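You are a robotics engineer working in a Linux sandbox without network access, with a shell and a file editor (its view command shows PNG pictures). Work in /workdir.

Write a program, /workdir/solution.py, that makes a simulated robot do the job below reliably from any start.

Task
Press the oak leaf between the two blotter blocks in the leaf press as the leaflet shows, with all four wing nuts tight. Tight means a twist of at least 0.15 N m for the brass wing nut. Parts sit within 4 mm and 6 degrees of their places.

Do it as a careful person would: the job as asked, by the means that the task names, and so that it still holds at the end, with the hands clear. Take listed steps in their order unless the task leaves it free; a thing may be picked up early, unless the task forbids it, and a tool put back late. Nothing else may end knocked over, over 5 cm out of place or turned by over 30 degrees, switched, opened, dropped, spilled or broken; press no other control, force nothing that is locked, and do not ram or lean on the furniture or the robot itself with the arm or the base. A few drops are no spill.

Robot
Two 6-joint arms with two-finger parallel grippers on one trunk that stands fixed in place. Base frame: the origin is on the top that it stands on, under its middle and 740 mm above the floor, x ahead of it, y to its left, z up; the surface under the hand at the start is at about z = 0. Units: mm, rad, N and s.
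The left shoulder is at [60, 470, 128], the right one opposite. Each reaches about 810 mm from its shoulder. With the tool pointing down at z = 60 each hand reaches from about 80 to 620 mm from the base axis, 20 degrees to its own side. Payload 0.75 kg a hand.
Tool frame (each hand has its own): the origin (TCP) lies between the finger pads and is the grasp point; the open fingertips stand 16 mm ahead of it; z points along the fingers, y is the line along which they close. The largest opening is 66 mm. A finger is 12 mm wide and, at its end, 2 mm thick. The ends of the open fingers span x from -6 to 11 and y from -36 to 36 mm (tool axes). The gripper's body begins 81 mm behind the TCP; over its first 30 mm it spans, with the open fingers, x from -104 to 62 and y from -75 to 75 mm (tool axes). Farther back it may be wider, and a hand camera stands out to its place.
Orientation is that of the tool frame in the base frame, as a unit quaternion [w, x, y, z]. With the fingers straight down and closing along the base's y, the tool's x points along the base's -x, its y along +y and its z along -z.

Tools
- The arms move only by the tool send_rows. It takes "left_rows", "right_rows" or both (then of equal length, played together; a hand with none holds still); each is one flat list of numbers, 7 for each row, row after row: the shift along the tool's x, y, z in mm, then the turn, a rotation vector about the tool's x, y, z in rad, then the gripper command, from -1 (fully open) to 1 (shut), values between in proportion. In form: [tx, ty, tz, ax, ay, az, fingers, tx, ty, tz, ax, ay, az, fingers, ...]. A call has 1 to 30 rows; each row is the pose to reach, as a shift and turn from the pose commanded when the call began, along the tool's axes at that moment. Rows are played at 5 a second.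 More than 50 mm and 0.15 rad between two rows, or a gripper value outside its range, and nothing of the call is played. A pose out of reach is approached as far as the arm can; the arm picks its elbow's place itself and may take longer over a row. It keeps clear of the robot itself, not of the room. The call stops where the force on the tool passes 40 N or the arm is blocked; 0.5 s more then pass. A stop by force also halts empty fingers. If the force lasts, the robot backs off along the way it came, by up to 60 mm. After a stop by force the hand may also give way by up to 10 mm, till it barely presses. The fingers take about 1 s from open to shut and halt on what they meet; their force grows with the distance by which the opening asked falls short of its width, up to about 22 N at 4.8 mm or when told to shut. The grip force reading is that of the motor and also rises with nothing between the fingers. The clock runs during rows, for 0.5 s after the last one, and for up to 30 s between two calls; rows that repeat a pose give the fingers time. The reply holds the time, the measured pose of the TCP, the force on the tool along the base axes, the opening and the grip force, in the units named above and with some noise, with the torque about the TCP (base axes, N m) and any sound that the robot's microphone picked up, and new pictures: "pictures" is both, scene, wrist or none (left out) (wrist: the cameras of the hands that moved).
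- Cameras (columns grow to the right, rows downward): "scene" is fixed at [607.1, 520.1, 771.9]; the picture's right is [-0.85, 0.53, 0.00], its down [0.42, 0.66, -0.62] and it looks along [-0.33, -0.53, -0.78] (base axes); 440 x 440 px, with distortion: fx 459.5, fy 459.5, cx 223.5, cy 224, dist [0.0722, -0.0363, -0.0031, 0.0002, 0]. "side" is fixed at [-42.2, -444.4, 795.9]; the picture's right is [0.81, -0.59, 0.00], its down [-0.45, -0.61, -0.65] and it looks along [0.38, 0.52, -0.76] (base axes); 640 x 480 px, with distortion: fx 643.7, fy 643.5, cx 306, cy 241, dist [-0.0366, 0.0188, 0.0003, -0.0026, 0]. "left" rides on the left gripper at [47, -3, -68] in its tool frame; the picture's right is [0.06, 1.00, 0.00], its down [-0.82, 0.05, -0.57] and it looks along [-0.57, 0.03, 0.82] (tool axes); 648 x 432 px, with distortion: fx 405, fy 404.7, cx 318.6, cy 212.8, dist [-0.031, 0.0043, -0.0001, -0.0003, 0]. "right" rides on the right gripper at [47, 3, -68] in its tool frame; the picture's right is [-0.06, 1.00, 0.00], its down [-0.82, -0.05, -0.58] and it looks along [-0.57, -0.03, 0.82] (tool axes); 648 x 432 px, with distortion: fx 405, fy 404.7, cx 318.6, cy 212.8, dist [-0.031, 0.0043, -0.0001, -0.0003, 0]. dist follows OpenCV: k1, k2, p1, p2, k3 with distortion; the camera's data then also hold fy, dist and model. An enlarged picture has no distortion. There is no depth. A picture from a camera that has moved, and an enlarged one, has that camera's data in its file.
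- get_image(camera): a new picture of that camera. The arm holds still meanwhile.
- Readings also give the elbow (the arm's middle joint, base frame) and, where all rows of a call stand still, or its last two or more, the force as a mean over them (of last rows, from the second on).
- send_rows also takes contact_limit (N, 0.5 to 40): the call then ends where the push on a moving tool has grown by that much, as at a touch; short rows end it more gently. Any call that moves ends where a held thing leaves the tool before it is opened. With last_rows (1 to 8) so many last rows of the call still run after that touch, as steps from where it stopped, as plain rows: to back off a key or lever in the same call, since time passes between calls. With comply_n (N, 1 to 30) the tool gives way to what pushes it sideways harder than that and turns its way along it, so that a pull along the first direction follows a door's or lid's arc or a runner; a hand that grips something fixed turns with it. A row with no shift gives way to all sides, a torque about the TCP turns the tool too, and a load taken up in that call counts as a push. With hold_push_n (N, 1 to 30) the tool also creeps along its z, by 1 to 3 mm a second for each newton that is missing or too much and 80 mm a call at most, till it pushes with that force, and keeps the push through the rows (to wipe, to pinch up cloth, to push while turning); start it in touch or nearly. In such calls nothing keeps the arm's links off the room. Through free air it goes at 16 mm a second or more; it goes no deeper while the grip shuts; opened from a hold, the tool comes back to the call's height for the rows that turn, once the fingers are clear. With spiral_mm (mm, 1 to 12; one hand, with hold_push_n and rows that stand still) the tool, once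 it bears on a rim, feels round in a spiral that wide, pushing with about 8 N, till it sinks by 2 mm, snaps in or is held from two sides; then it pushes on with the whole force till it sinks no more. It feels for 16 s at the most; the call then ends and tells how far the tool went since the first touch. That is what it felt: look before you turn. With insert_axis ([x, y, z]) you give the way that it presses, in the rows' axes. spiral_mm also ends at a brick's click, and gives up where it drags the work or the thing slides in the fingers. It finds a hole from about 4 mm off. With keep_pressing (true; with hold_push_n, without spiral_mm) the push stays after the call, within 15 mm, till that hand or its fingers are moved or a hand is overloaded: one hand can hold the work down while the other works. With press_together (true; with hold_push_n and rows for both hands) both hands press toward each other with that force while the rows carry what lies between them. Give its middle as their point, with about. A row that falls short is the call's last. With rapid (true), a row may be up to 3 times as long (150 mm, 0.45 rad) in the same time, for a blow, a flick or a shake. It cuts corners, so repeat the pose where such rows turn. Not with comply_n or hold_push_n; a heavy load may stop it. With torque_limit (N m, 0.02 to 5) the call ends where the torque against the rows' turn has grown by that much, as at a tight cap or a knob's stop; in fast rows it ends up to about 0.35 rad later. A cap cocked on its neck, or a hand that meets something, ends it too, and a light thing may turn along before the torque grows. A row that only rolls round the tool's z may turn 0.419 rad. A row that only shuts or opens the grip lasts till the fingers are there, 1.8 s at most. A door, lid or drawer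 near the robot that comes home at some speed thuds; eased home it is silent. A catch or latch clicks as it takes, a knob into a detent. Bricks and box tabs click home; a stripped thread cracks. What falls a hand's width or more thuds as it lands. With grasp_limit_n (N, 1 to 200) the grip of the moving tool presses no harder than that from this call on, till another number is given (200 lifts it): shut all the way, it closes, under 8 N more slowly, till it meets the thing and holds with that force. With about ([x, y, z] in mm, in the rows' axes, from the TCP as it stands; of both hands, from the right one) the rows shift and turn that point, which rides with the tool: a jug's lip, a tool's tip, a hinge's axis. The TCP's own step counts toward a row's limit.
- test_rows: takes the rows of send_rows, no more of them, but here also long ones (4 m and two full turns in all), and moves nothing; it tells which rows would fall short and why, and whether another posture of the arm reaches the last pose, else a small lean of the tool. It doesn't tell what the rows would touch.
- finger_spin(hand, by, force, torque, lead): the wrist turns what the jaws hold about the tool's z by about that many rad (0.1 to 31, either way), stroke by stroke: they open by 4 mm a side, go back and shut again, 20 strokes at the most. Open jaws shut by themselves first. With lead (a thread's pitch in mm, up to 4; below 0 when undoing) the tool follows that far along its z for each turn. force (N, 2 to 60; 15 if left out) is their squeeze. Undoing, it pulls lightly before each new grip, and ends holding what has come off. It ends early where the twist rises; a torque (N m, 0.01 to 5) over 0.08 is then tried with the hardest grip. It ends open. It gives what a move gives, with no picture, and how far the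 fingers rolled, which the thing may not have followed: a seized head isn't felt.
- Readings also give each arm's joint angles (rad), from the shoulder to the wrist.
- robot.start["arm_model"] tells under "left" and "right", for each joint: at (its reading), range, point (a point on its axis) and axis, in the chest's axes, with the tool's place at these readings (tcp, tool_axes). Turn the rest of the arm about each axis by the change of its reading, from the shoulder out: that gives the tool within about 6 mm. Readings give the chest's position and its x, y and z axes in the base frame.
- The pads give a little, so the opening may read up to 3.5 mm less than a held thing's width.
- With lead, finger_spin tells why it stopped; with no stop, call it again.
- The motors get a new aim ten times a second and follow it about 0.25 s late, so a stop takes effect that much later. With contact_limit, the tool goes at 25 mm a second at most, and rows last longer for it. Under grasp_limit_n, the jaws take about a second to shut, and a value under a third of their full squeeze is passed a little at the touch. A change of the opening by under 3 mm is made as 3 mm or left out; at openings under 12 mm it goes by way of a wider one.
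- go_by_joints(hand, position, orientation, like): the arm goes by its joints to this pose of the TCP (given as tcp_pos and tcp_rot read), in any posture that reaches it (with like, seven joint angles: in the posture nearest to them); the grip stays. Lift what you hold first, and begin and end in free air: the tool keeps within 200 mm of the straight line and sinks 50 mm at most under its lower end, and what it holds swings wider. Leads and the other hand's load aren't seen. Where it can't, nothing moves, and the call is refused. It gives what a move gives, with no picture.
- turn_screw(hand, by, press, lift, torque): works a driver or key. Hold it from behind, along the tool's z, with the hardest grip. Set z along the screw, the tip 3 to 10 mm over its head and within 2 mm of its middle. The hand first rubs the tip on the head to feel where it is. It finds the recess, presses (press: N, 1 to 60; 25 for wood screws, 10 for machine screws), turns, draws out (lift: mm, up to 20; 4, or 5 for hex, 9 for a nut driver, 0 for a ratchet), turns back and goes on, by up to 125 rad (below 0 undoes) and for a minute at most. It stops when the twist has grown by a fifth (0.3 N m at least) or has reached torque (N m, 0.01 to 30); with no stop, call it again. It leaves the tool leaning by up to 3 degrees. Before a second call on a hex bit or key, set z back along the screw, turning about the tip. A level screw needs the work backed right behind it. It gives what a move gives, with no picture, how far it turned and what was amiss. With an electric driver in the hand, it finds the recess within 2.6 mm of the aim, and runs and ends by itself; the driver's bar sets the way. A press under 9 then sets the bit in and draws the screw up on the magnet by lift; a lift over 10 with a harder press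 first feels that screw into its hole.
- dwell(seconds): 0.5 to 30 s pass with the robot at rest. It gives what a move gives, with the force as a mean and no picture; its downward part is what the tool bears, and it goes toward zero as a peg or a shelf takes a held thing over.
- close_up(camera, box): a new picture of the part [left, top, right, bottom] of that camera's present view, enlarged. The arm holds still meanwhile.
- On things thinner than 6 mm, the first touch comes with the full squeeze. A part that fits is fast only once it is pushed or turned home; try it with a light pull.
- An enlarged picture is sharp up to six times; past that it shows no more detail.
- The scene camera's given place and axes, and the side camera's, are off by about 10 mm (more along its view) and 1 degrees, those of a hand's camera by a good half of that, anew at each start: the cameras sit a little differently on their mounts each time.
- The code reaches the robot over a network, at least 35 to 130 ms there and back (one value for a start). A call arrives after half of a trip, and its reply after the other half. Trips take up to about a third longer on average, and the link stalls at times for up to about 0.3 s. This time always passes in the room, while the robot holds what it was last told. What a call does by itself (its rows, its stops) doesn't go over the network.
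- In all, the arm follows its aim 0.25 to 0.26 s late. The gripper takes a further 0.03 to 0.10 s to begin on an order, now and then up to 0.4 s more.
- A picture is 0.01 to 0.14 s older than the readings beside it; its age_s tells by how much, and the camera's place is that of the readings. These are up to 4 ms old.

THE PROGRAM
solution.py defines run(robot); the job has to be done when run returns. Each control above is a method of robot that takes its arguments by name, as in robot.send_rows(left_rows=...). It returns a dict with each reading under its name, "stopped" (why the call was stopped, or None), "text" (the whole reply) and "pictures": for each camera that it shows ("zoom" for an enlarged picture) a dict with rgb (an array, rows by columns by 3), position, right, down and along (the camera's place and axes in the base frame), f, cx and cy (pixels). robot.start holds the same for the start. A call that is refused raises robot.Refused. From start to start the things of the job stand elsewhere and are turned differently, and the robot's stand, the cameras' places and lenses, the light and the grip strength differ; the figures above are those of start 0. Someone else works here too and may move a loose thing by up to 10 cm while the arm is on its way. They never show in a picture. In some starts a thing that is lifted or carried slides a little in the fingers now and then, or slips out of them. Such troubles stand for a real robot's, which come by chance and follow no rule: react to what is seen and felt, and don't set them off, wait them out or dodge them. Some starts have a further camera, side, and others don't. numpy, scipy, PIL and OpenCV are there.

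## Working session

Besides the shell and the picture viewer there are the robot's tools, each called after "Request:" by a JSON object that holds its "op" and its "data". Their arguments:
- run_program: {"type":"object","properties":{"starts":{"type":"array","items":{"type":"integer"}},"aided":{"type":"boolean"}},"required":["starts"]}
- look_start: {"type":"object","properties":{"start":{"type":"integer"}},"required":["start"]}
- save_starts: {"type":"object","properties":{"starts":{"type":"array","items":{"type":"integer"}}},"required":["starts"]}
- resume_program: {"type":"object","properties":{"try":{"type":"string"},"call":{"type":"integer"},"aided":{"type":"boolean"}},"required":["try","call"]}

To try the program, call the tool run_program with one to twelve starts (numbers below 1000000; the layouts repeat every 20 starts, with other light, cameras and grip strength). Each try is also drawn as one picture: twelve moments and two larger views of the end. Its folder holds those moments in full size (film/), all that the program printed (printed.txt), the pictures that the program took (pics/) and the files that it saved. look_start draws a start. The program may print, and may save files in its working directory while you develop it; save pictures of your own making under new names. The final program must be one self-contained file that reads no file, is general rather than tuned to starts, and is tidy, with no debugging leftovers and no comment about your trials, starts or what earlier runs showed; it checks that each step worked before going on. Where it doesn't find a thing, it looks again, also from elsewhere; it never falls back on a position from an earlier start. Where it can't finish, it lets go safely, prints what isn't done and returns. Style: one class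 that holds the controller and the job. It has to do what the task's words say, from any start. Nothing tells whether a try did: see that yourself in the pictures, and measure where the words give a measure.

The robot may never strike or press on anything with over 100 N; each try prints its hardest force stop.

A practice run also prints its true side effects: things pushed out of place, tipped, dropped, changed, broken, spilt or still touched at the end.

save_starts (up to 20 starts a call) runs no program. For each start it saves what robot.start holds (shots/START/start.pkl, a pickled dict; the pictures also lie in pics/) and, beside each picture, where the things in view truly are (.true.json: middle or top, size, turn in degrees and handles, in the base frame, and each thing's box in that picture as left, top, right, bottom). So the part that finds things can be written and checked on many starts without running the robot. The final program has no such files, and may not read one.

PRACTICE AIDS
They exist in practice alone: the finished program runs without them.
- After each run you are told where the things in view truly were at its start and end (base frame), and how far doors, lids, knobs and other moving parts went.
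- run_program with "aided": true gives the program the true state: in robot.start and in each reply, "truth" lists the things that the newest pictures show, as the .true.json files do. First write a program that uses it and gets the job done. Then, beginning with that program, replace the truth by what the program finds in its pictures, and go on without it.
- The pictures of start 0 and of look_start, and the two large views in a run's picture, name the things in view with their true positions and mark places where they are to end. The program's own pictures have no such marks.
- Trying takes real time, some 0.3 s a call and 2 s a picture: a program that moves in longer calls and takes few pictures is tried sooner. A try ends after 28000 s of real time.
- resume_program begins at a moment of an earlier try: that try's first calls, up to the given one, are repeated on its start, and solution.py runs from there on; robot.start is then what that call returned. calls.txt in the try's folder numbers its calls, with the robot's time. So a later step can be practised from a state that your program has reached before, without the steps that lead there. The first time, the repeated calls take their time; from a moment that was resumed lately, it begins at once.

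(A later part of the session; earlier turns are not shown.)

```bash
cd /workdir; cat p1_geom.py p3_models.py p4_space.py
```

```text
"""Press the oak leaf between two blotters in the leaf press and tighten its four wing nuts.

All poses are 4 x 4 matrices in the base frame, in mm and rad. The readings of the arms are off
by degrees, so the program first calibrates each arm and its camera on the press base. Every
part is then located by fitting its edges to pictures of the hand cameras.
"""
from contextlib import suppress
from copy import copy
from functools import lru_cache
from itertools import product
from types import SimpleNamespace

import cv2
import numpy as np
from numpy.linalg import inv, norm
from scipy.optimize import least_squares
from scipy.spatial.transform import Rotation

# ---------------------------------------------------------------------------------- poses


def pose(position=(0, 0, 0), rotation=np.eye(3)):
    T = np.eye(4)
    T[:3, :3], T[:3, 3] = rotation, position
    return T


def shift(x=0., y=0., z=0.):
    return pose((x, y, z))


def turn(x=0., y=0., z=0.):
    return pose(rotation=cv2.Rodrigues(np.array([x, y, z], float))[0])


def twist(six):
    """The pose with this shift and rotation vector."""
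    return shift(*six[:3]) @ turn(*six[3:])


def untwist(T):
    return np.r_[T[:3, 3], Rotation.from_matrix(T[:3, :3]).as_rotvec()]


def level(x, y, z, yaw):
    return shift(x, y, z) @ turn(z=yaw)


def yaw_of(T):
    return np.arctan2(T[1, 0] - T[0, 1], T[0, 0] + T[1, 1])


def tilt_of(T):
    return np.arccos(np.clip(T[2, 2], -1, 1))


def levelled(T):
    return level(*T[:3, 3], yaw_of(T))


def wrap(angle, period=2 * np.pi):
    return (angle + period / 2) % period - period / 2


def same_way(T, like):
    """The pose of a thing with two like ends, the way round that is closest to `like`."""
    return T if T[:3, 0] @ like[:3, 0] > 0 else T @ FLIP


def apply(T, points):
    return np.asarray(points, float) @ T[:3, :3].T + T[:3, 3]


DOWN = turn(y=np.pi)  # fingers down, the camera looking along x
FLIP = turn(z=np.pi)

# ----------------------------------------------------------------------------- kinematics

JOINTS = [0, 1, 3, 4, 5, 6]  # the entries of a reading that are real joints
SHOULDER, ROLL = np.eye(6)[[1, 5]]
LONGEST = 594.  # from the shoulder to the wrist
OPEN, SHUT = 67., -1.  # openings to ask of the fingers


def make_arm(name, start):
    """An arm's geometry with all joints at zero, and its state. Both arms count angles alike."""
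    model = start["arm_model"][name]
    at, points, axes, limits = (np.array(model[key], float)[JOINTS]
                                for key in ("at", "point", "axis", "range"))
    T, home_points, signs = shift(*np.round(start["chest position"])), [], []
    for angle, point, axis in zip(at, points, axes):
        home_points.append(apply(T, point))
        signs.append(np.sign((T[:3, :3] @ axis).sum()))
        T = T @ shift(*point) @ turn(*-angle * axis / norm(axis)) @ shift(*-point)
    _, shoulder, elbow, _, wrist, _ = home_points
    return SimpleNamespace(
        name=name, side=np.sign(shoulder[1]), sign=np.array(signs), limits=np.sort(limits.T * signs, 0),
        shoulder=shoulder, upper=(elbow - shoulder) * [1, 0, 1], fore=norm(wrist - elbow),
        hand=norm(apply(T, model["tcp"]) - wrist),
        q=at * signs, command=None, offset=np.zeros(6), opening=OPEN, gap=66.,
        load=None, parked=False)


def forward(arm, q):
    return (shift(*arm.shoulder) @ turn(z=q[0]) @ turn(y=q[1]) @ shift(*arm.upper) @ turn(y=q[2])
            @ shift(z=arm.fore) @ turn(z=q[3]) @ turn(y=q[4]) @ turn(z=q[5]) @ shift(z=arm.hand))


def stretch(arm, T):
    """The distance from the shoulder to the wrist with the tool at T."""
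    return norm(T[:3, 3] - arm.hand * T[:3, 2] - arm.shoulder)


def inverse(arm, T, like, longest=np.inf):
    """The joint angles that reach T, or come closest to it, with the wrist posture of `like`."""
    d, upper = T[:3, 3] - arm.hand * T[:3, 2] - arm.shoulder, norm(arm.upper)
    span = np.clip(norm(d), 50, min(upper + arm.fore - 1e-3, longest))
    heading, lean = np.arctan2(d[1], d[0]), np.arctan2(norm(d[:2]), d[2])
    upper_lean = (lean - np.arccos((span**2 + upper**2 - arm.fore**2) / (2 * span * upper))
                  - np.arctan2(arm.upper[0], arm.upper[2]))
    fore_lean = lean + np.arccos((span**2 + arm.fore**2 - upper**2) / (2 * span * arm.fore))
    W = turn(y=-fore_lean) @ turn(z=-heading) @ T
    options = np.array([[heading, upper_lean, fore_lean - upper_lean,
                         np.arctan2(s * W[1, 2], s * W[0, 2]), s * np.arccos(min(W[2, 2], 1)),
                         np.arctan2(s * W[2, 1], -s * W[2, 0])] for s in (1, -1)])
    return min(options, key=lambda q: norm((q - like)[3:5]))


def route(arm, q, goals, speed=1.):
    """Joint angles, a row apart, along straight lines from q through these poses."""
    path = []
    for goal in goals:
        end, origin = inverse(arm, goal, q, LONGEST + 2), forward(arm, q)[:3, 3]
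        rows = max(norm(goal[:3, 3] - origin) / 28, abs(end - q).max() / .1) / speed
        for share in (1 - np.cos(np.linspace(0, np.pi, int(rows) + 3)[1:])) / 2:
            between = q + share * (end - q)
            T = pose(origin + share * (goal[:3, 3] - origin), forward(arm, between)[:3, :3])
            path.append(inverse(arm, T, between, LONGEST + 2))
        q = end
    return path


def droop(arm, q):
    """How far each joint rests from its command: the middle and half the width of the dead band."""
    lever = (apply(turn(y=q[1]), arm.upper)[0] + arm.fore * np.sin(q[1] + q[2]) - 450) / 100
    weight = arm.load.weight if arm.load else 0
    return (np.array([0, -17 - 3.8 * lever - 4 * weight, -8.5 - 2.3 * weight, 0, 0, 0]) / 1000,
            np.array([2.5, 13.5 + 3.5 * lever, 7, 3, 3, 2.5]) / 1000)


def allowed(arm, q, margin):
    """The closest joint angles that keep this far from the joints' ends."""
    return np.clip(q, arm.limits[0] + margin, arm.limits[1] - margin)


def strain(arm, T):
    """The joint angles for T and how awkward they are, which is infinite out of reach."""
    q = inverse(arm, T, [0, 0, 0, 0, 1.5, 0])
    span = stretch(arm, T)
    if span > LONGEST or q[4] < .35 or (allowed(arm, q - arm.offset, .1) != q - arm.offset).any():
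        return q, np.inf
    return q, (max(span - 550, 0) / 20)**2 + .1 * q[5]**2 + .5 * q[3]**2

# ---------------------------------------------------------------------------------- parts
# A flat part's frame lies in the middle of its top face, x along its length. A nut's frame lies
# in the middle of its boss's top face, x along its wings and z the way they point.

BOARD_TOP, BASE_TOP = 9., 30.
STUDS = rectangle(89, 39)
STUD_HEIGHT, STUD_RADIUS, HOLE_RADIUS = 41.5, 3., 3.75
PLATE_THICKNESS, BLOTTER_THICKNESS, BASE_THICKNESS = 14., 9., 21.
BOSS_RADIUS, BOSS_HEIGHT, BORE_RADIUS, WING_HALF = 7.5, 10., 3.4, 1.8
PITCH = 1.
FIRST_TURN = 5.2  # as far as the wrist can roll in one go
RUN_DOWN = 2 * np.pi * 5.6 / PITCH  # the turn that leaves a nut half a millimetre short of tight
BACKLASH = .35  # how far the fingers roll before they meet the wings
TWIST = .33  # N m to tighten to, since the nuts take load off each other and friction adds to the reading
WING_TIP = 5.5  # the height of the flats at the wings' ends
WING = np.array([(6.9, -7), (12.2, -4.4), (17.5, 1.8), (17.9, 3.7), (17.9, 7.4), (17, 9.7),
                 (14.7, 10.8), (11, 10.8), (9.6, 9.6), (5.7, 0)])
KNOB_HEIGHT = 23.
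KNOB = np.array([(15.6 * np.cos(a), KNOB_HEIGHT + 10.3 * np.sin(a)) for a in np.linspace(-1.2, 1.2, 7)])
LEAF = np.array([(-55.7, 1), (-46, 6.8), (-40, 9.6), (-34, 11), (-30, 10.3), (-28, 9), (-20, 15.5),
                 (-12.5, 19.8), (-7, 21), (-2, 19.5), (1, 16.5), (2, 14.3), (10, 21.8), (15, 25),
                 (19.5, 26.1), (24, 24.5), (28, 20), (29.8, 15.2), (35, 21), (41.5, 23.2), (47, 21),
                 (52, 15.5), (55.4, 9.5), (58, 11), (62, 9.7), (66, 5), (67.5, 0)]) * 1.01 - [5.65, 0]
LOBES = [(13.9, -1, 52), (-12.6, -1, 43), (36.3, -1, 47)]


def slab_edges(half_length, half_width, thickness, eye):
    """A slab's top edges that face away from the eye, those that face it, and its visible feet."""
    far, near = [np.zeros((0, 6))], [np.zeros((0, 6))]
    corners = rectangle(half_length, half_width)
    for a, b in zip(corners, np.roll(corners, -1, 0)):
        (far if np.cross(b - a, eye - a)[2] > 0 else near).append(along([a, b], 4, False)[1:-1])
    near = np.vstack(near)
    return np.vstack(far), near, near - [0, 0, thickness, 0, 0, 0]


def stud_edges(eye, lowest):
    sides = []
    for stud in STUDS:
        aside = np.cross([0, 0, 1], eye - stud)
        aside *= STUD_RADIUS / norm(aside)
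        low, high = stud + [0, 0, lowest], stud + [0, 0, STUD_HEIGHT - 2]
        sides += [along([low + aside, high + aside], 3, False),
                  along([high - aside, low - aside], 3, False)]
    return np.vstack(sides)


def base_model(eye):
    far, _, _ = slab_edges(105, 55, BASE_THICKNESS, eye)
    return [(along(rectangle(76.2, 30.3), 4), "line", (1, 0, 0), .06),
            (far, "step", (0, 1, 0), .03), (stud_edges(eye, 6), "step", (.2, -1, -1), .08)]


def blotter_model(eye):
    far, near, feet = slab_edges(74, 28, BLOTTER_THICKNESS, eye)
    return [(far, "step", (1, -.5, -.5), .15), (near, "step", (1, 0, 0), .08),
            (feet, "step", (.3, -1, -1), .15)]


def leaf_model(eye):
    outline = np.vstack([LEAF * [1, -1], LEAF[-2::-1]])
    edges = along(np.c_[outline, np.full(len(outline), -.5)], 2)
    return [(edges[::2], "step", (0, 1, .3), .08), (edges[1::2], "any", (.5, 1, 1), .07)]


def plate_model(eye):
    far, near, _ = slab_edges(105, 55, PLATE_THICKNESS, eye)
    holes = np.vstack([along(circle(HOLE_RADIUS, 0, stud), 1.6) for stud in STUDS])
    return [(far, "any", (.5, 1, 1), .05), (near, "step", (1, 0, 0), .15),
            (holes, "step", (-1, 0, 0), .25), (knob_edges(eye), "any", (.5, 1, 1), .15)]


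def knob_edges(eye):
    return silhouette([np.vstack([circle(*ring) for ring in KNOB])], eye, 3)


def stud_model(eye):
    """A stud above the top plate, in the frame of its tip."""
    stud = np.vstack([circle(STUD_RADIUS, -.4), circle(STUD_RADIUS, -7)])
    return [(silhouette([stud], eye, .8), "step", (.2, -1, -1), .08)]


def nut_solids():
    boss = np.vstack([circle(BOSS_RADIUS, 0), circle(BOSS_RADIUS, -BOSS_HEIGHT)])
    wing = np.vstack([np.insert(WING, 1, y, axis=1) for y in (WING_HALF, -WING_HALF)])
    return [boss, wing, wing * [-1, 1, 1]]


NUT = nut_solids()
NUT_POINTS = np.vstack(NUT)


def nut_model(eye):
    edges, rise = [silhouette(NUT, eye, 1.2)], eye[2] / norm(eye)
    if rise > .6 or rise < -.4:
        edges.append(along(circle(BORE_RADIUS, 0 if rise > 0 else -BOSS_HEIGHT), 1.2))
    return [(np.vstack(edges), "any", (.6, 1, 1), .15)]


def nut_poses(x, y, floor):
    """The ways in which a nut can stand or lie around this point."""
    poses = [level(x, y, floor + BOSS_HEIGHT, yaw) for yaw in np.arange(18) * np.pi / 18]
    for pitch, height in ((90, 7.3), (110, 6.8)):
        poses += [level(x, y, floor + height, yaw) @ turn(x=np.radians(pitch))
                  for yaw in np.arange(30) * np.pi / 15]
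    return poses


def finger_model(gap):
    """The outline of the fingers' ends, in the tool frame, as the hand's own camera sees it."""
    corners = np.array([[16.8, 16.5, -19], [9.6, 1.65, 16], [9.6, 0, 16], [-.4, 0, 16],
                        [-13.1, 3.5, -19]]) + [0, gap / 2, 0]
    samples = np.vstack([along(corners, 1.2, False), along(corners[::-1] * [1, -1, 1], 1.2, False)])
    return lambda eye: [(samples, "step", (-1, 0, 0), .15)]


def box_points(half_length, half_width, thickness):
    rim = along(rectangle(half_length, half_width), 20)[:, :3]
    rim = np.vstack([rim, rectangle(half_length, half_width)])
    return np.vstack([rim, rim - [0, 0, thickness]])


def make_part(name, model, points, handles, squeeze, weight=0., **more):
    """`points` span its body. A handle is a place to grip it: x, z and the width there."""
    return SimpleNamespace(name=name, model=model, points=points, thickness=-points[:, 2].min(),
                           handles=handles, squeeze=squeeze, weight=weight,
                           T=None, home=None, tried=[], misses=0, **more)


def tries(part, point):
    """How often the fingers came to this point of a part in vain."""
    return sum(norm(point - other) < 12 for other in part.tried)


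def make_blotter(name):
    return make_part(name, blotter_model, box_points(74, 28, BLOTTER_THICKNESS),
                     [(x, -2, 56) for x in (0, -22, 22, -44, 44)], 10, rest=30, period=np.pi, depth=4.5)


def make_leaf():
    return make_part("leaf", leaf_model, box_points(62, 26, 2), LOBES, 10,
                     rest=23, period=2 * np.pi, depth=5.5)


def make_plate():
    return make_part("top plate", plate_model, box_points(105, 55, PLATE_THICKNESS),
                     [(0, KNOB_HEIGHT, 31)], 200, 1.4, rest=33, period=np.pi, depth=8)


def make_nut(T):
    nut = make_part("wing nut", nut_model, NUT_POINTS, [], 15)
    nut.T = T
    return nut


def make_grip(T, width, push=0, side=0, rough=False):
    """The tool's pose in a part's frame, the part's width there, how far to press the fingers on
    the ground, from which side a grip on the faces comes, and whether the part may turn in it."""
    return SimpleNamespace(T=T, width=width, opening=min(max(width + 11, 24), OPEN),
                           push=push, side=side, rough=rough)


def grasp(point, yaw, lean, depth, aside=3.):
    """The tool's pose with a point `depth` behind the fingers' ends and `aside` towards the camera."""
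    return level(*point, yaw) @ DOWN @ turn(y=lean) @ shift(-aside, 0, depth - 16)


def tip_grips(T, pitches=range(-120, 91, 10)):
    """The grips on the wing tips of a nut at T, turned about the wings, each with how bad it is."""
    hold = (4.5, 3) if tilt_of(T) > .8 else (6.5, 1)
    return [(make_grip(grasp((0, 0, WING_TIP), yaw, np.radians(pitch), *hold), 2 * WING[:, 0].max()),
             (pitch / (45 if pitch < 0 else 30))**2 + 8 * (not -100 <= pitch <= 70))
            for yaw in (np.pi / 2, -np.pi / 2) for pitch in pitches]


def rough_grips(T):
    """The grips from above on whatever they meet of a nut at T, each with how bad it is."""
    grips = []
    for yaw, lean in product(np.arange(24) * np.pi / 12, np.radians([0, 15, -15, 30, -30])):
        points = apply(turn(z=-yaw) @ T, NUT_POINTS)
        ends = [np.average(points, 0, np.exp(side * (points[:, 1] - points[0, 1]) / 2)) for side in (1, -1)]
        middle = np.mean(ends, 0)
        tool = grasp(apply(turn(z=yaw), middle), yaw, lean, (middle[2] - points[:, 2].min() - 1) / np.cos(lean), 4)
        grips.append((make_grip(inv(T) @ tool, np.ptp(points[:, 1]), rough=True),
                      16 + .7 * norm((ends[0] - ends[1]) * [1, 0, .5])))
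    return grips

# ---------------------------------------------------------------------------------- space

MIDDLE = [(290, 30), (250, 110), (300, -70), (390, 50), (200, 0)]  # where to look for the press
SIDE = [(320, 250), (240, 250), (420, 270), (320, 140), (320, 370)]  # and for parts, on the left
STAGES = [*product((-45, 0, 45), (-38, 38)), *product((-85, -55, 55, 85), [0])]  # on the top plate


def finger_solids(gap):
    """The corners of both fingers in the tool frame."""
    finger = np.array([[9.6, 0, 16], [-.4, 0, 16], [9.6, 1.7, 16], [-.4, 1.7, 16], [23, 29, -50],
                       [-24, 29, -50], [-24, 6.5, -50], [23, 6.5, -50]]) + [0, gap / 2, 0]
    return [finger, finger * [1, -1, 1]]


@lru_cache
def hand_points(gap):
    """Points on the outside of the hand, in the tool frame."""
    points = [along(rectangle(83, 75, z) - [21, 0, 0], 20)[:, :3] for z in (-81, -130)]
    points += [rectangle(14, 14, -64) + [54, 0, 0], circle(50, -200)]
    for finger in finger_solids(gap):
        edges = np.linspace(finger[:4], finger[[7, 6, 4, 5]], 14)
        points += [*edges, *(edges[:, ::2] + edges[:, 1::2]) / 2]
    return np.vstack(points)
```

```bash
cd /workdir; cat p2_vision.py
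```

```text
# --------------------------------------------------------------------------------- vision
# A model maps the camera's place, in the part's frame, to groups of edge samples. A sample is a
# point and its tangent. A group also says what its edges look like: a "step" towards the inside,
# "any" step or a dark "line", in which mix of brightness, redness and yellowness, and how strong.

WIDE = (24, 16, 10, 6, 4, 3, 3)  # how many pixels far edges are sought in each round of a fit


def make_view(picture):
    """A picture without distortion, as brightness, redness and yellowness."""
    K = np.array([[picture["f"], 0, picture["cx"]],
                  [0, picture.get("fy", picture["f"]), picture["cy"]], [0, 0, 1]])
    rgb = picture["rgb"]
    if "dist" in picture:
        maps = cv2.initUndistortRectifyMap(K, np.array(picture["dist"], float), None, K,
                                           rgb.shape[1::-1], cv2.CV_32FC1)
        rgb = cv2.remap(rgb, *maps, cv2.INTER_CUBIC, borderMode=cv2.BORDER_REPLICATE)
    axes = np.transpose([picture["right"], picture["down"], picture["along"]])
    log = np.log(cv2.GaussianBlur(rgb.astype(np.float32), (0, 0), .7) + 10)
    return SimpleNamespace(
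        K=K, T=pose(picture["position"], Rotation.from_matrix(axes).as_matrix()), rgb=rgb,
        tones=np.dstack([log.mean(2), log[..., 0] - log[..., 1], log[..., 1] - log[..., 2]]),
        free=np.ones(rgb.shape[:2], np.uint8))


def project(view, points):
    seen = apply(inv(view.T), points)
    return seen[..., :2] / np.maximum(seen[..., 2:], 1) * np.diag(view.K)[:2] + view.K[:2, 2]


def on_plane(view, pixel, z):
    """Where the ray of this pixel comes down to the height z."""
    ray = view.T[:3, :3] @ inv(view.K) @ [*pixel, 1]
    return view.T[:3, 3] + ray * (z - view.T[2, 3]) / ray[2]


def sample(image, pixels):
    return cv2.remap(image, pixels.astype(np.float32), None, cv2.INTER_LINEAR,
                     borderMode=cv2.BORDER_REPLICATE)


def visible(view, pixels):
    return cv2.remap(view.free, pixels.astype(np.float32), None, cv2.INTER_NEAREST) > 0


def hide(view, *bodies):
    """The view without what the convex hulls of these sets of points cover."""
    view = copy(view)
    view.free = view.free.copy()
    for points in bodies:
        hull = cv2.convexHull(project(view, points).clip(-5000, 5000).round().astype(np.int32))
        cv2.fillConvexPoly(view.free, hull, 0)
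        cv2.polylines(view.free, [hull], True, 0, 7)
    return view


def along(corners, step, closed=True):
    """Edge samples along a polygon."""
    corners = np.asarray(corners, float)
    corners = np.vstack([corners, corners[:1]]) if closed else corners
    sides = np.diff(corners, axis=0)
    lengths = norm(sides, axis=1) + 1e-9
    ends = np.cumsum(lengths)
    count = max(1, round(ends[-1] / step))
    s = (np.arange(count) + .5) * ends[-1] / count
    k = np.searchsorted(ends, s)
    tangents = sides[k] / lengths[k, None]
    return np.hstack([corners[k + 1] - (ends[k] - s)[:, None] * tangents, tangents])


def rectangle(a, b, z=0.):
    return np.array([[a, b, z], [-a, b, z], [-a, -b, z], [a, -b, z]], float)


def circle(radius, z, centre=(0, 0), count=20):
    angles = np.arange(count) * 2 * np.pi / count
    return np.c_[centre[0] + radius * np.cos(angles), centre[1] + radius * np.sin(angles),
                 np.full(count, z)]


def silhouette(solids, eye, step):
    """Edge samples around a union of convex solids, each given by its corners."""
    ahead = np.vstack(solids).mean(0) - eye
    ahead /= norm(ahead)
    right = np.cross(ahead, np.eye(3)[np.argmin(abs(ahead))])
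    axes = np.array([right, np.cross(ahead, right), ahead * norm(right)]).T

    def flatten(points):
        seen = (points - eye) @ axes
        return 1000 * seen[:, :2] / seen[:, 2:]

    rims = [solid[cv2.convexHull(flatten(solid).astype(np.float32), clockwise=True,
                                 returnPoints=False)[:, 0]] for solid in solids]
    edges = []
    for rim in rims:
        samples = along(rim, step)
        for other in rims:
            if other is not rim:
                corners = flatten(other)
                sides = np.roll(corners, -1, 0) - corners
                d = flatten(samples[:, :3])[:, None] - corners
                outside = (sides[:, 0] * d[..., 1] - sides[:, 1] * d[..., 0]) / norm(sides, axis=1)
                samples = samples[outside.max(1) > 1]
        edges.append(samples)
    return np.vstack(edges)


def find_edges(view, T, model, reach):
    """Rows of a model point, the pixel where its edge shows, the edge's normal and a weight."""
    found = []
    steps = np.arange(-reach - 3, reach + 4.)
    for samples, kind, mix, strength in model(apply(inv(T), view.T[:3, 3])):
        if not len(samples):
            continue
        pixels = project(view, apply(T, samples[:, :3]))
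        tangents = project(view, apply(T, samples[:, :3] + .1 * samples[:, 3:])) - pixels
        tangents /= norm(tangents, axis=1, keepdims=True) + 1e-12
        normals = tangents[:, ::-1] * [1, -1]
        grid = pixels[:, None] + steps[:, None] * normals[:, None]
        tones = sum(sample(view.tones, grid + k * tangents[:, None]) for k in (-1, 0, 1)) / 3
        bias, tones = .75 * (tones[:, 4:-2, 0] - tones[:, 2:-4, 0]) * (kind != "line"), tones * mix
        if kind == "line":
            score = ((tones[:, 6:] + tones[:, :-6]) / 2 - tones[:, 3:-3]).sum(2)
        else:
            rise = tones[:, 4:-2] - tones[:, 2:-4]
            score = rise.sum(2) if kind == "step" else norm(rise, axis=2)
        free = visible(view, grid)
        free = free[:, 1:-5] & free[:, 5:-1]
        peak = (score[:, 1:-1] >= score[:, 2:]) & (score[:, 1:-1] >= score[:, :-2]) & free[:, 1:-1]
        rating = np.where(peak, score[:, 1:-1], 0) * np.exp(-.5 * (steps[4:-4] / reach)**2)
        i, j = np.arange(len(samples)), 1 + rating.argmax(1)
        before, height, after = score[i, j - 1], score[i, j], score[i, j + 1]
        bend = np.minimum(before - 2 * height + after, -1e-9)
        offset = steps[3 + j] + bias[i, j] + np.clip((before - after) / 2 / bend, -.5, .5)
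        weight = np.clip(height / strength - .3, 0, 1) * peak[i, j - 1]
        rows = np.c_[samples[:, :3], pixels + offset[:, None] * normals, normals, weight]
        found.append(rows[free[:, reach]])
    return np.vstack(found)


def fit(views, model, guess, spread, reaches=(16, 10, 6, 4, 3, 3), begin=None):
    """Fit a model's edges to the views. `spread` is how unsure the guess is, along its axes."""
    T, prior = guess if begin is None else begin, 1 / np.square(spread)
    for reach in reaches:
        edges = [find_edges(view, T, model, reach) for view in views]

        def misses(T):
            return np.concatenate([((project(view, apply(T, rows[:, :3])) - rows[:, 3:5])
                                    * rows[:, 5:7]).sum(1) for view, rows in zip(views, edges)])

        strength = np.concatenate([rows[:, 7] for rows in edges])
        miss, step, away = misses(T), np.zeros(6), untwist(inv(guess) @ T)
        J = np.transpose([(misses(T @ twist(d)) - miss) / d.sum()
                          for d in np.diag([1e-2] * 3 + [1e-4] * 3)])
        for scale in np.maximum(reach / np.array([1.5, 3, 5, 5]), .6):
            weight = strength / (1 + ((miss + J @ step) / scale)**2)**2 / scale**2
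            information = (J.T * weight) @ J
            step = -np.linalg.solve(information + np.diag(prior), J.T @ (weight * miss) + prior * away)
        T = T @ twist(step)
    support = strength[abs(misses(T)) < 1.3].sum()
    return SimpleNamespace(T=T, support=support, share=support / max(len(miss), 1),
                           information=information)


def best(fits):
    return max(fits, key=lambda found: found.support, default=None)


def from_above(view, z, xs, ys):
    """The view's tones on a level grid at the height z, and where they are usable."""
    X, Y = np.meshgrid(xs, ys)
    points = np.dstack([X, Y, np.full_like(X, z)])
    pixels = project(view, points)
    free = cv2.erode(visible(view, pixels).astype(np.uint8), np.ones((5, 5))) > 0
    free &= norm(points[..., :2] - view.T[:2, 3], axis=2) < 2.2 * (view.T[2, 3] - z)
    pixel_size = norm(points.mean((0, 1)) - view.T[:3, 3]) / view.K[0, 0]
    tones = cv2.GaussianBlur(view.tones, (0, 0), max(.4 * (xs[1] - xs[0]) / pixel_size, .3))
    return cv2.GaussianBlur(sample(tones, pixels), (0, 0), .7), free


def edge_maps(tones, free, kind, mix, strength, slack):
    """How well an edge shows within `slack` cells of every cell, for 24 directions."""
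    dy, dx = np.gradient(tones * np.float32(mix), axis=(0, 1))
    maps = []
    for angle in np.arange(24, dtype=np.float32) * np.float32(np.pi / 12):
        c, s = np.cos(angle), np.sin(angle)
        rise, cross = c * dx + s * dy, c * dy - s * dx
        if kind == "line":
            gy, gx = np.gradient(rise.sum(2))
            score = 6 * (c * gx + s * gy) - 4 * abs(c * gy - s * gx)
        elif kind == "step":
            score = 2 * (rise.sum(2) - abs(cross.sum(2)))
        else:
            score = 2 * (norm(rise, axis=2) - norm(cross, axis=2))
        score = cv2.dilate(np.clip(score / strength, 0, 1) * free, np.ones((2 * slack + 1,) * 2))
        maps.append(cv2.GaussianBlur(np.where(free, score, .3).astype(np.float32), (0, 0), slack))
    return np.array(maps)


def vote(maps, samples, cell, margin):
    """How well level edge samples show when they are shifted to each cell within the margin."""
    places = (samples[:, :2] / cell).round().astype(int).clip(-margin, margin) + margin
    bins = (np.arctan2(samples[:, 3], -samples[:, 4]) * 12 / np.pi).round().astype(int) % 24
    rows, columns = np.array(maps.shape[1:]) - 2 * margin
    return sum(maps[k, j:j + rows, i:i + columns] for (i, j), k in zip(places, bins))


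def candidates(view, model, point, count, period=np.pi, reach=330):
    """The level poses within reach of a point, at its height, at which a flat model shows best."""
    steps, margin = np.arange(-reach, reach, 1.5), 45
    tones, free = from_above(view, point[2], point[0] + steps, point[1] + steps)
    if not free.any():
        return []
    xs, ys = point[0] + steps[free.any(0)], point[1] + steps[free.any(1)]
    crop, yaws, votes = np.ix_(free.any(1), free.any(0)), np.arange(0, period, np.pi / 36), 0
    for samples, *look in model(np.array([0, 0, 1e4])):
        samples = samples[abs(samples[:, 2]) < 10].reshape(-1, 3)
        if len(samples):
            maps = np.pad(edge_maps(tones[crop], free[crop], *look, 2)[:, ::2, ::2],
                          [(0, 0), (margin, margin), (margin, margin)], constant_values=.3)
            votes += np.array([vote(maps, apply(turn(z=yaw), samples).reshape(-1, 6), 3, margin)
                               for yaw in yaws])
    poses = []
    for _ in range(count):
        k, j, i = np.unravel_index(votes.argmax(), votes.shape)
        poses.append(level(xs[2 * i], ys[2 * j], point[2], yaws[k]))
        votes[abs(wrap(yaws - yaws[k], period)) < .3, max(j - 6, 0):j + 7, max(i - 6, 0):i + 7] = 0
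    return poses


def slanted_candidates(view, model, point, period):
    """Likely poses of a flat model that may lean on something near a point."""
    poses, seen = [], copy(view)
    for slope, heading in [(0, 0), *product((.35, .7), np.arange(8) * np.pi / 4)]:
        plane = shift(*point) @ turn(slope * np.cos(heading), slope * np.sin(heading))
        seen.T = inv(plane) @ view.T
        poses += [plane @ T for T in candidates(seen, model, np.zeros(3), 2, period, 140)]
    return poses


def spots(view, z):
    """The places at the height z where something small and coloured shows, the clearest first."""
    xs, ys = np.arange(40, 580, 1.5), np.arange(-480, 500, 1.5)
    tones, free = from_above(view, z, xs, ys)
    dy, dx = np.gradient(tones * np.float32([.3, .5, 1]), axis=(0, 1))
    weight = free / ((dx**2 + dy**2).sum(2) + .05**2)
    xx, yy, xy = (cv2.GaussianBlur((a * b).sum(2) * weight, (0, 0), 6)
                  for a, b in ((dx, dx), (dy, dy), (dx, dy)))
    score = xx + yy - np.hypot(xx - yy, 2 * xy)
    j, i = np.nonzero((score == cv2.dilate(score, np.ones((21, 21)))) & (score > .08))
    return [np.array([xs[i[k]], ys[j[k]], z]) for k in np.argsort(-score[j, i])]


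def solid_candidates(view, model, point, poses, reach, count):
    """Those of the poses, moved sideways by up to `reach`, at which a small model shows best."""
    cell, margin = .6, 60
    steps = cell * np.arange(-round(reach / cell) - margin, round(reach / cell) + margin + 1)
    eye = view.T[:3, 3]
    tones, free = from_above(view, point[2], point[0] + steps, point[1] + steps)
    maps, rated = edge_maps(tones, free, *model(eye)[0][1:], 1), []
    for T in poses:
        samples = model(apply(inv(T), eye))[0][0]
        rays = apply(T, [samples[:, :3], samples[:, :3] + samples[:, 3:]]) - eye
        here, ahead = eye - point + rays * (point[2] - eye[2]) / rays[..., 2:]
        votes = vote(maps, np.c_[here, ahead - here], cell, margin) / len(samples)
        j, i = np.unravel_index(votes.argmax(), votes.shape)
        rated.append((votes.max(), shift(steps[margin + i], steps[margin + j]) @ T))
    return sorted(rated, key=lambda pair: -pair[0])[:count]


def whitener(found, floor):
    """The matrix that scales the error of a fitted pose to standard deviations."""
    covariance = 9 * inv(found.information + 1e-4 * np.eye(6)) + np.diag(np.square(floor))
    return inv(np.linalg.cholesky(covariance))
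```

```bash
cd /workdir; grep -h "^ check" runs/054*/log.txt runs/056*/log.txt runs/046*/log.txt | head -90; grep -h -B6 "stopped at a wing nut" runs/056_start44/log.txt runs/054_start56/log.txt
```

```text
 check 1.0 [-0.08 -0.09 -0.12 -0.07]
 check 0.97 [ 0.3   0.11  1.04 -0.08]
 check 1.0 [-0.2  -1.47 -0.24  0.06]
 check 1.0 [0.31 0.06 0.43 0.11]
 check 0.97 [ 0.95  0.14  0.89 -0.12]
 check 1.0 [ 0.33  0.1   0.6  -0.1 ]
 check 1.0 [ 0.08 -0.23  0.14 -0.17]
 check 1.0 [ 0.54  0.43 -0.04 -0.43]
 check 1.0 [ 0.85  0.41 -2.7  -0.44]
 check 1.0 [ 0.85  0.28  0.07 -0.22]
 check 1.0 [ 0.46  0.15  0.67 -0.02]
 check 0.97 [-0.2  -0.16 -0.19 -0.09]
 check 0.99 [-0.33 -0.13 -4.88  0.01]
 check 1.0 [ 0.35  0.27  0.7  -0.19]
 check 1.0 [-1.23  0.25  0.44  0.17]
 check 0.96 [ 0.38 -0.96 -0.02  0.11]
 check 1.0 [ 0.18  0.98  0.44 -0.16]
 check 1.0 [0.07 0.46 0.45 0.04]
 check 0.95 [ 0.59  0.1   1.2  -0.31]
 check 1.0 [ 0.06 -0.05  0.45  0.02]
 check 1.0 [ 0.59  0.54  0.24 -0.31]
 check 0.96 [ 0.35 -0.23  0.78 -0.01]
 check 1.0 [-0.68  0.01  0.22 -0.23]
 check 1.0 [ 0.29 -0.74 -0.03  0.15]
 check 0.98 [ 0.34  0.36  0.62 -0.23]
 check 1.0 [0.5 0.4 0.1 0. ]
 check 1.0 [-0.58 -0.28 -0.19  0.02]
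 check 0.99 [-0.69 -0.16  1.13  0.11]
 check 1.0 [ 0.98 -0.38 -0.14  0.26]
 check 1.0 [-0.27  0.41  0.1   0.03]
 check 0.98 [-0.31  1.08  0.33 -0.05]
 check 1.0 [ 0.06  1.17 -2.78 -0.12]
 check 1.0 [10.46 -0.34  0.01  0.16]
 check 0.99 [-0.28 -0.33 -2.35 -0.55]
 check 1.0 [0.1  0.41 0.01 0.3 ]
 check 1.0 [ 1.2  -0.43  0.63 -0.04]
 check 0.96 [-0.36  0.57 -0.4  -0.1 ]
 check 1.0 [-0.54  0.69 -4.54  0.01]
 check 1.0 [ 0.17 -0.22  0.65  0.04]
 check 1.0 [ 0.12  0.28  0.44 -0.15]
 check 0.96 [ 0.49 -0.04  1.18 -0.01]
 check 1.0 [ 0.13 -0.09  0.37 -0.12]
 check 1.0 [0.49 0.26 0.81 0.09]
 check 0.96 [ 1.01  0.1  -0.45 -0.35]
 check 1.0 [ 0.33 -0.32  0.96  0.03]
 check 1.0 [-0.47  0.22  0.3   0.06]
 check 0.96 [0.19 0.29 1.21 0.4 ]
 check 1.0 [ 0.41 -0.52  0.16 -0.17]
 check 1.0 [0.81 0.34 0.49 0.01]
 check 0.97 [-0.03 -0.46  0.05  0.07]
 check 1.0 [ 0.25 -0.74 -3.52  0.18]
 check 1.0 [ 0.23 -0.76 -3.47  0.17]
 check 1.0 [ 0.28 -0.77 -3.53  0.17]
 check 1.0 [ 0.15 -0.13  0.46  0.07]
 check 1.0 [ 0.35  0.58  0.55 -0.04]
 check 0.96 [-0.1   0.36 -0.16 -0.13]
 check 1.0 [ 0.31  0.59  0.49 -0.3 ]
 check 1.0 [-0.82  0.26  0.58 -0.11]
 check 0.97 [ 1.64  0.11  0.66 -0.14]
 check 1.0 [-1.16  0.27  0.59 -0.1 ]
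 check 1.0 [-1.7  -0.15 -0.17 -0.13]
 check 1.0 [-1.76 -0.65  0.26 -0.22]
 check 1.0 [-1.9  -1.12  0.69 -0.21]
 check 0.73 [-1.68 -0.95  0.1   0.09]
 check 0.62 [-2.   -0.79 -0.08 -0.08]
 check 0.63 [-1.99 -0.79  0.03 -0.09]
 check 0.63 [-2.08 -0.78 -0.05 -0.1 ]
 check 1.0 [ 0.72 -0.02  0.4  -0.13]
 check 0.99 [ 0.11  0.82  0.02 -0.37]
 check 1.0 [-3.22 -1.49  0.52 -0.25]
 check 1.0 [ 0.08  0.88 -2.57 -0.32]
 check 1.0 [ 1.03  0.32  0.4  -0.02]
  see 0.91 [ 0.16 -0.42 -0.08  0.25 -0.02 15.23] high -0.58 turned 38.61
  tighten 3 38.60 -> 38.61 True
DRIFT [297.0, 30.0] 24.0 z33(-0.9 0.4|-1) z39(-6.7 -0.3|0) z44(-0.9 0.4|0) z72(-0.5 1.3|0)
== tighten [] call 1362 t 1733 real 2107 cpu 143
  see 0.79 [-0.22 -0.55 -0.34 -0.03  0.52 -0.51] high -0.37 turned 38.60
  see 0.82 [-0.27 -0.05 -0.15  0.54 -0.48  0.23] high -0.52 turned 38.60
Trying again: the hand was stopped at a wing nut
--
  see 0.91 [-0.36 -0.12 -0.36  0.65 -0.45 10.78] high -1.12 turned 38.41
  tighten 2 38.38 -> 38.41 True
DRIFT [298.0, 30.0] 23.0 z33(0.0 0.0|-1) z39(-7.1 -1.3|0) z44(-1.3 -0.5|0) z72(0.4 0.9|0)
== tighten [] call 1547 t 1922 real 2334 cpu 150
  see 0.87 [ 1.97  0.48 -0.11  0.92  0.18 -0.41] high -0.73 turned 42.74
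  see 0.88 [-0.07 -0.23 -0.21  0.65 -0.1   0.26] high -0.93 turned 42.74
Trying again: the hand was stopped at a wing nut
--
  see 0.92 [-0.15 -0.52  0.14  0.73  0.44  9.33] high 0.16 turned 38.44
  tighten 0 38.17 -> 38.44 True
== tighten [] call 1087 t 1580 real 1736 cpu 85
  see 0.88 [ 0.16  0.01 -0.51 -0.32 -0.86 -0.51] high -0.76 turned 37.99
  see 0.94 [ 0.33 -0.18  0.65  0.19 -0.1   0.13] high -0.11 turned 37.99
  centre [ 0.54  0.53 -4.8   0.73  0.67 -0.03]
Trying again: the hand was stopped at a wing nut
```

```bash
cd /workdir; grep -n "stopped" runs/056_start44/texts.txt | head; grep -n -i "stop" runs/054_start56/texts.txt | grep -v "torque_limit" | head -20
```

```text
2263:stopped in row 3 (right hand): it sank and bears again, or is held from two sides; the commanded pose is now the measured one
17398:stopped in row 1 (right hand): the held thing left the tool; the commanded pose is now the measured one
20524:stopped in row 1 (left hand): the held thing left the tool; the commanded pose is now the measured one
20878:stopped in row 1 (left hand): the held thing left the tool; the commanded pose is now the measured one
22711:stopped in row 1 (left hand): the held thing left the tool; the commanded pose is now the measured one
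23370:stopped in row 1 (right hand): the held thing left the tool; the commanded pose is now the measured one
23911:stopped in row 1 (right hand): the held thing left the tool; the commanded pose is now the measured one
25101:stopped in row 1 (left hand): the held thing left the tool; the commanded pose is now the measured one
25578:stopped in row 1 (right hand): the held thing left the tool; the commanded pose is now the measured one
26093:stopped in row 1 (right hand): the held thing left the tool; the commanded pose is now the measured one
16810:stopped in row 1 (right hand): the held thing left the tool; the commanded pose is now the measured one
17408:stopped in row 1 (left hand): the held thing left the tool; the commanded pose is now the measured one
18781:stopped in row 1 (left hand): the held thing left the tool; the commanded pose is now the measured one
19508:stopped in row 1 (right hand): the held thing left the tool; the commanded pose is now the measured one
19949:stopped in row 1 (left hand): the held thing left the tool; the commanded pose is now the measured one
```

```bash
cd /workdir; sed -n 20460,20530p runs/056_start44/texts.txt | grep -v "joint angles\|^left_tcp_rot\|^right_" | cut -c1-170
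```

```text
left_force: [5.3, -8.7, 3.2]
left_wrist_torque: [0.16, 0.27, 0.04]
left_finger_gap: 20.1
left_finger_force: 0.1
left joints allow a turn about the tool's z of: [2.269, -3.665]
## 1355 send_rows {} [1] 
time: 1726.9
left_tcp_pos: [395.8, 27.0, 95.0]
left_force: [-2.5, 1.2, 0.6]
left_wrist_torque: [-0.14, -0.23, 0.29]
left_finger_gap: 20.7
left_finger_force: 2.4
left joints allow a turn about the tool's z of: [2.269, -3.665]
## 1356 send_rows {} [1] 
time: 1727.6
left_tcp_pos: [395.8, 27.0, 95.0]
left_force: [-6.9, 7.1, 1.0]
left_wrist_torque: [-0.24, -0.36, 0.38]
left_finger_gap: 20.7
left_finger_force: 2.7
left joints allow a turn about the tool's z of: [2.269, -3.84]
## 1357 send_rows {} [1] 
time: 1729.0
left_tcp_pos: [396.6, 27.9, 95.0]
left_force: [7.8, -11.6, 3.6]
left_wrist_torque: [0.24, 0.28, 0.04]
left_finger_gap: 20.1
left_finger_force: 0.1
left joints allow a turn about the tool's z of: [2.618, -3.491]
stopped in row 1 (left hand): the held thing left the tool; the commanded pose is now the measured one
## 1358 go_by_joints {'hand': 'left', 'position': [397.9511501751586, 26.13497590412677, 109.26626175197862], 'orientation': [0.015315332801889611, 0.625864426904312, 0.7
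time: 1729.8
left_tcp_pos: [396.6, 27.9, 95.0]
left_force: [-0.6, 0.9, -1.7]
left_wrist_torque: [-0.27, -0.07, 0.02]
```

```bash
cd /workdir; awk '/^## 13(6[2-9]|7[0-9]|8[0-9]) /{p=1} /^## 139/{p=0} p' runs/056_start44/texts.txt | grep -v "joint angles\|tcp_rot\|^time\|joints allow\|camera\|picture" | cut -c1-130 | paste -sd' ' | sed 's/## /\n/g' | cut -c1-330
```

```text
1363 send_rows {} [10]  left_tcp_pos: [364.8, 102.2, 111.1] left_force: [0.6, -2.3, 5.4] left_wrist_torque: [0.26, 0.22, 0.01] left_finger_gap: 47.9 left_finger_force: 0.1 right_tcp_pos: [273.2, -332.2, 200.2] right_force: [3.0, 1.8, 1.8] right_wrist_torque: [-0.12, 0.19, 0.01] right_finger_gap: 47.9 right_finger_force: 0.0 
1364 send_rows {} [2]  left_tcp_pos: [364.7, 102.3, 110.8] left_force: [0.7, -2.2, 4.9] left_mean force: [1.12, -1.59, 4.75] left_wrist_torque: [0.28, 0.22, 0.0] left_finger_gap: 47.9 left_finger_force: 0.0 right_tcp_pos: [273.2, -332.2, 200.2] right_force: [1.6, 1.8, 1.1] right_mean force: [1.67, 1.83, 0.98] right_wrist_torque:
1366 send_rows {} [2]  left_tcp_pos: [364.3, 101.3, 110.4] left_force: [10.2, -12.4, 0.5] left_wrist_torque: [0.05, 0.07, 0.03] left_finger_gap: 47.9 left_finger_force: 0.1 right_tcp_pos: [273.2, -332.2, 200.2] right_force: [2.4, 1.0, 0.7] right_wrist_torque: [-0.1, 0.14, -0.03] right_finger_gap: 47.9 right_finger_force: 0.1 
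1367 send_rows {} [4]  left_tcp_pos: [363.7, 102.5, 88.1] left_force: [1.4, -2.3, 4.7] left_wrist_torque: [0.33, 0.18, 0.01] left_finger_gap: 47.9 left_finger_force: 0.1 right_tcp_pos: [273.2, -332.2, 200.2] right_force: [1.0, 1.6, 0.9] right_wrist_torque: [-0.14, 0.15, 0.0] right_finger_gap: 47.9 right_finger_force: 0.1 
1368 send_rows {} [1]  left_tcp_pos: [363.8, 102.4, 87.6] left_force: [-1.6, 2.1, -2.0] left_wrist_torque: [-0.13, 0.01, 0.02] left_finger_gap: 47.9 left_finger_force: 0.0 right_tcp_pos: [273.2, -332.2, 200.2] right_force: [0.7, 1.1, 0.4] right_wrist_torque: [-0.08, 0.16, -0.02] right_finger_gap: 47.9 right_finger_force: 0.1 
1369 send_rows {} [2]  left_tcp_pos: [363.9, 102.3, 87.7] left_force: [-1.9, 3.5, -2.5] left_mean force: [-2.65, 2.88, -2.9] left_wrist_torque: [-0.24, -0.06, 0.02] left_finger_gap: 47.9 left_finger_force: 0.0 right_tcp_pos: [273.2, -332.2, 200.2] right_force: [1.8, 1.8, -0.2] right_mean force: [1.4, 1.14, 0.92] right_wrist_torq
1371 send_rows {} [2]  left_tcp_pos: [364.0, 102.2, 88.0] left_force: [-1.3, 2.1, -1.5] left_mean force: [-1.83, 2.09, -1.63] left_wrist_torque: [-0.07, 0.08, -0.02] left_finger_gap: 20.1 left_finger_force: 0.0 right_tcp_pos: [273.2, -332.2, 200.2] right_force: [1.1, 1.5, 0.7] right_mean force: [1.21, 1.09, 0.74] right_wrist_tor
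1372 send_rows {} [1]  left_tcp_pos: [364.0, 102.2, 88.0] left_force: [3.4, -4.4, 0.5] left_wrist_torque: [0.19, 0.22, 0.03] left_finger_gap: 20.1 left_finger_force: 0.0 right_tcp_pos: [273.2, -332.2, 200.2] right_force: [1.4, 0.9, 0.3] right_wrist_torque: [-0.09, 0.12, -0.01] right_finger_gap: 47.9 right_finger_force: 0.0 
1373 send_rows {} [1]  left_tcp_pos: [364.0, 102.2, 88.0] left_force: [-0.8, 0.6, -0.3] left_wrist_torque: [0.05, 0.07, -0.01] left_finger_gap: 20.1 left_finger_force: 0.0 right_tcp_pos: [273.2, -332.2, 200.2] right_force: [0.6, 0.8, 0.4] right_wrist_torque: [-0.07, 0.13, -0.01] right_finger_gap: 47.9 right_finger_force: 0.1 
1374 send_rows {} [1]  left_tcp_pos: [364.0, 102.2, 88.1] left_force: [3.2, -4.6, 0.7] left_wrist_torque: [0.14, 0.17, 0.09] left_finger_gap: 20.1 left_finger_force: 0.1 right_tcp_pos: [273.2, -332.2, 200.2] right_force: [1.2, 0.7, 1.8] right_wrist_torque: [-0.08, 0.09, 0.01] right_finger_gap: 47.9 right_finger_force: 0.1 
1375 send_rows {} [1]  left_tcp_pos: [364.0, 102.2, 88.1] left_force: [4.4, -3.9, -0.1] left_wrist_torque: [0.18, 0.21, 0.06] left_finger_gap: 20.1 left_finger_force: 0.1 right_tcp_pos: [273.2, -332.2, 200.2] right_force: [0.9, 1.4, 0.7] right_wrist_torque: [-0.08, 0.09, -0.03] right_finger_gap: 47.9 right_finger_force: 0.0 
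1376 send_rows {} [1]  left_tcp_pos: [363.2, 101.3, 88.0] left_force: [-0.7, 0.1, -1.0] left_wrist_torque: [0.17, 0.02, 0.01] left_finger_gap: 20.1 left_finger_force: 0.0 right_tcp_pos: [273.2, -332.2, 200.2] right_force: [1.8, 0.4, 1.1] right_wrist_torque: [-0.11, 0.11, -0.03] right_finger_gap: 47.9 right_finger_force: 0.1 
1377 send_rows {} [1]  left_tcp_pos: [362.9, 101.0, 88.1] left_force: [0.6, -2.4, 0.3] left_wrist_torque: [0.16, 0.05, 0.13] left_finger_gap: 20.7 left_finger_force: 2.1 right_tcp_pos: [273.2, -332.3, 200.2] right_force: [0.1, 0.9, 0.0] right_wrist_torque: [-0.01, 0.07, -0.03] right_finger_gap: 47.9 right_finger_force: 0.0 
1378 send_rows {} [1]  left_tcp_pos: [363.0, 100.9, 88.2] left_force: [1.6, -3.3, 0.5] left_wrist_torque: [0.07, 0.07, 0.16] left_finger_gap: 21.1 left_finger_force: 5.8 right_tcp_pos: [273.3, -332.3, 200.2] right_force: [1.4, 0.7, 0.1] right_wrist_torque: [-0.03, 0.09, -0.02] right_finger_gap: 47.9 right_finger_force: 0.0 
1379 send_rows {} [1]  left_tcp_pos: [363.0, 101.0, 88.2] left_force: [-0.8, -0.1, -0.4] left_wrist_torque: [-0.14, -0.17, 0.23] left_finger_gap: 21.1 left_finger_force: 5.2 right_tcp_pos: [273.3, -332.3, 200.2] right_force: [0.8, 0.7, 1.2] right_wrist_torque: [-0.06, 0.03, 0.02] right_finger_gap: 47.9 right_finger_force: 0.0 
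1380 send_rows {} [1]  left_tcp_pos: [363.0, 101.0, 88.3] left_force: [-2.7, 2.5, -0.5] left_wrist_torque: [-0.22, -0.03, 0.23] left_finger_gap: 20.7 left_finger_force: 5.1 right_tcp_pos: [273.3, -332.3, 200.2] right_force: [0.9, 0.4, 0.4] right_wrist_torque: [-0.06, 0.05, -0.02] right_finger_gap: 47.9 right_finger_force: 0.1 
1381 send_rows {} [1]  left_tcp_pos: [358.3, 99.8, 89.1] left_force: [-4.1, 4.9, -1.2] left_wrist_torque: [-0.23, -0.27, 0.02] left_finger_gap: 19.7 left_finger_force: 0.2 right_tcp_pos: [273.3, -332.3, 200.2] right_force: [0.4, 0.8, -0.2] right_wrist_torque: [-0.06, 0.03, -0.01] right_finger_gap: 47.9 right_finger_force: 0.1 st
1382 go_by_joints {'hand': 'left', 'position': [360.1479674796303, 97.50049069392666, 100.17285690661461], 'orientation': [0.00 left_tcp_pos: [358.3, 99.9, 89.2] left_force: [2.6, -3.2, -0.2] left_wrist_torque: [0.03, 0.09, -0.01] left_finger_gap: 19.7 left_finger_force: 0.0 right_tcp_pos: [273.3, -332.3, 200.3] right_force: [0.
1383 go_by_joints {'hand': 'left', 'position': [360.14692349241244, 97.60240774856716, 100.27009103288538], 'orientation': [0.0 left_tcp_pos: [358.3, 99.9, 89.2] left_force: [2.8, -3.0, 0.0] left_wrist_torque: [0.02, 0.11, -0.02] left_finger_gap: 19.7 left_finger_force: 0.0 right_tcp_pos: [273.3, -332.3, 200.3] right_force: [0.8
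1384 send_rows {'grasp_limit_n': 200} [2]  left_tcp_pos: [356.6, 99.4, 89.3] left_force: [1.9, -2.8, 1.8] left_mean force: [1.63, -2.75, 1.5] left_wrist_torque: [0.18, 0.09, 0.0] left_finger_gap: 24.5 left_finger_force: 0.0 right_tcp_pos: [273.3, -332.3, 200.3] right_force: [0.8, 1.4, 0.6] right_mean force: [0.87, 0.58, -0.07] r
1385 send_rows {'grasp_limit_n': 200} [2]  left_tcp_pos: [354.6, 98.9, 89.7] left_force: [-1.6, -0.3, 0.9] left_mean force: [-1.4, -0.5, 1.48] left_wrist_torque: [-0.03, -0.09, 0.05] left_finger_gap: 29.9 left_finger_force: 0.0 right_tcp_pos: [273.3, -332.3, 200.3] right_force: [-0.4, 0.7, -0.1] right_mean force: [0.66, 0.46, 0.
1386 send_rows {} [3]  left_tcp_pos: [355.9, 98.5, 104.0] left_force: [-0.4, -0.8, -6.6] left_wrist_torque: [-0.29, -0.21, 0.04] left_finger_gap: 30.3 left_finger_force: 0.1 right_tcp_pos: [273.3, -332.3, 200.3] right_force: [0.5, 1.1, -0.6] right_wrist_torque: [-0.03, 0.03, -0.03] right_finger_gap: 47.9 right_finger_force: 0.0 
1387 send_rows {} [3]  left_tcp_pos: [356.1, 98.3, 115.4] left_force: [-0.1, -1.5, -6.7] left_wrist_torque: [-0.29, -0.22, 0.0] left_finger_gap: 30.3 left_finger_force: 0.0 right_tcp_pos: [273.3, -332.3, 200.3] right_force: [0.1, 1.1, 0.9] right_wrist_torque: [-0.01, 0.06, 0.0] right_finger_gap: 47.9 right_finger_force: 0.0 
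1388 send_rows {} [3]  left_tcp_pos: [356.3, 97.5, 143.3] left_force: [0.8, -0.6, -7.2] left_wrist_torque: [-0.28, -0.18, 0.05] left_finger_gap: 30.3 left_finger_force: 0.2 right_tcp_pos: [273.3, -332.3, 200.3] right_force: [1.1, 0.3, -0.2] right_wrist_torque: [-0.03, 0.05, -0.03] right_finger_gap: 47.9 right_finger_force: 0.1 
1389 send_rows {} [19]  left_tcp_pos: [271.9, 344.4, 197.8] left_force: [7.3, -4.4, 2.0] left_wrist_torque: [-0.22, -0.28, -0.02] left_finger_gap: 30.3 left_finger_force: 0.1 right_tcp_pos: [273.3, -332.3, 200.3] right_force: [-0.4, 0.5, 0.4] right_wrist_torque: [-0.03, 0.06, 0.02] right_finger_gap: 47.9 right_finger_force: 0.1
```

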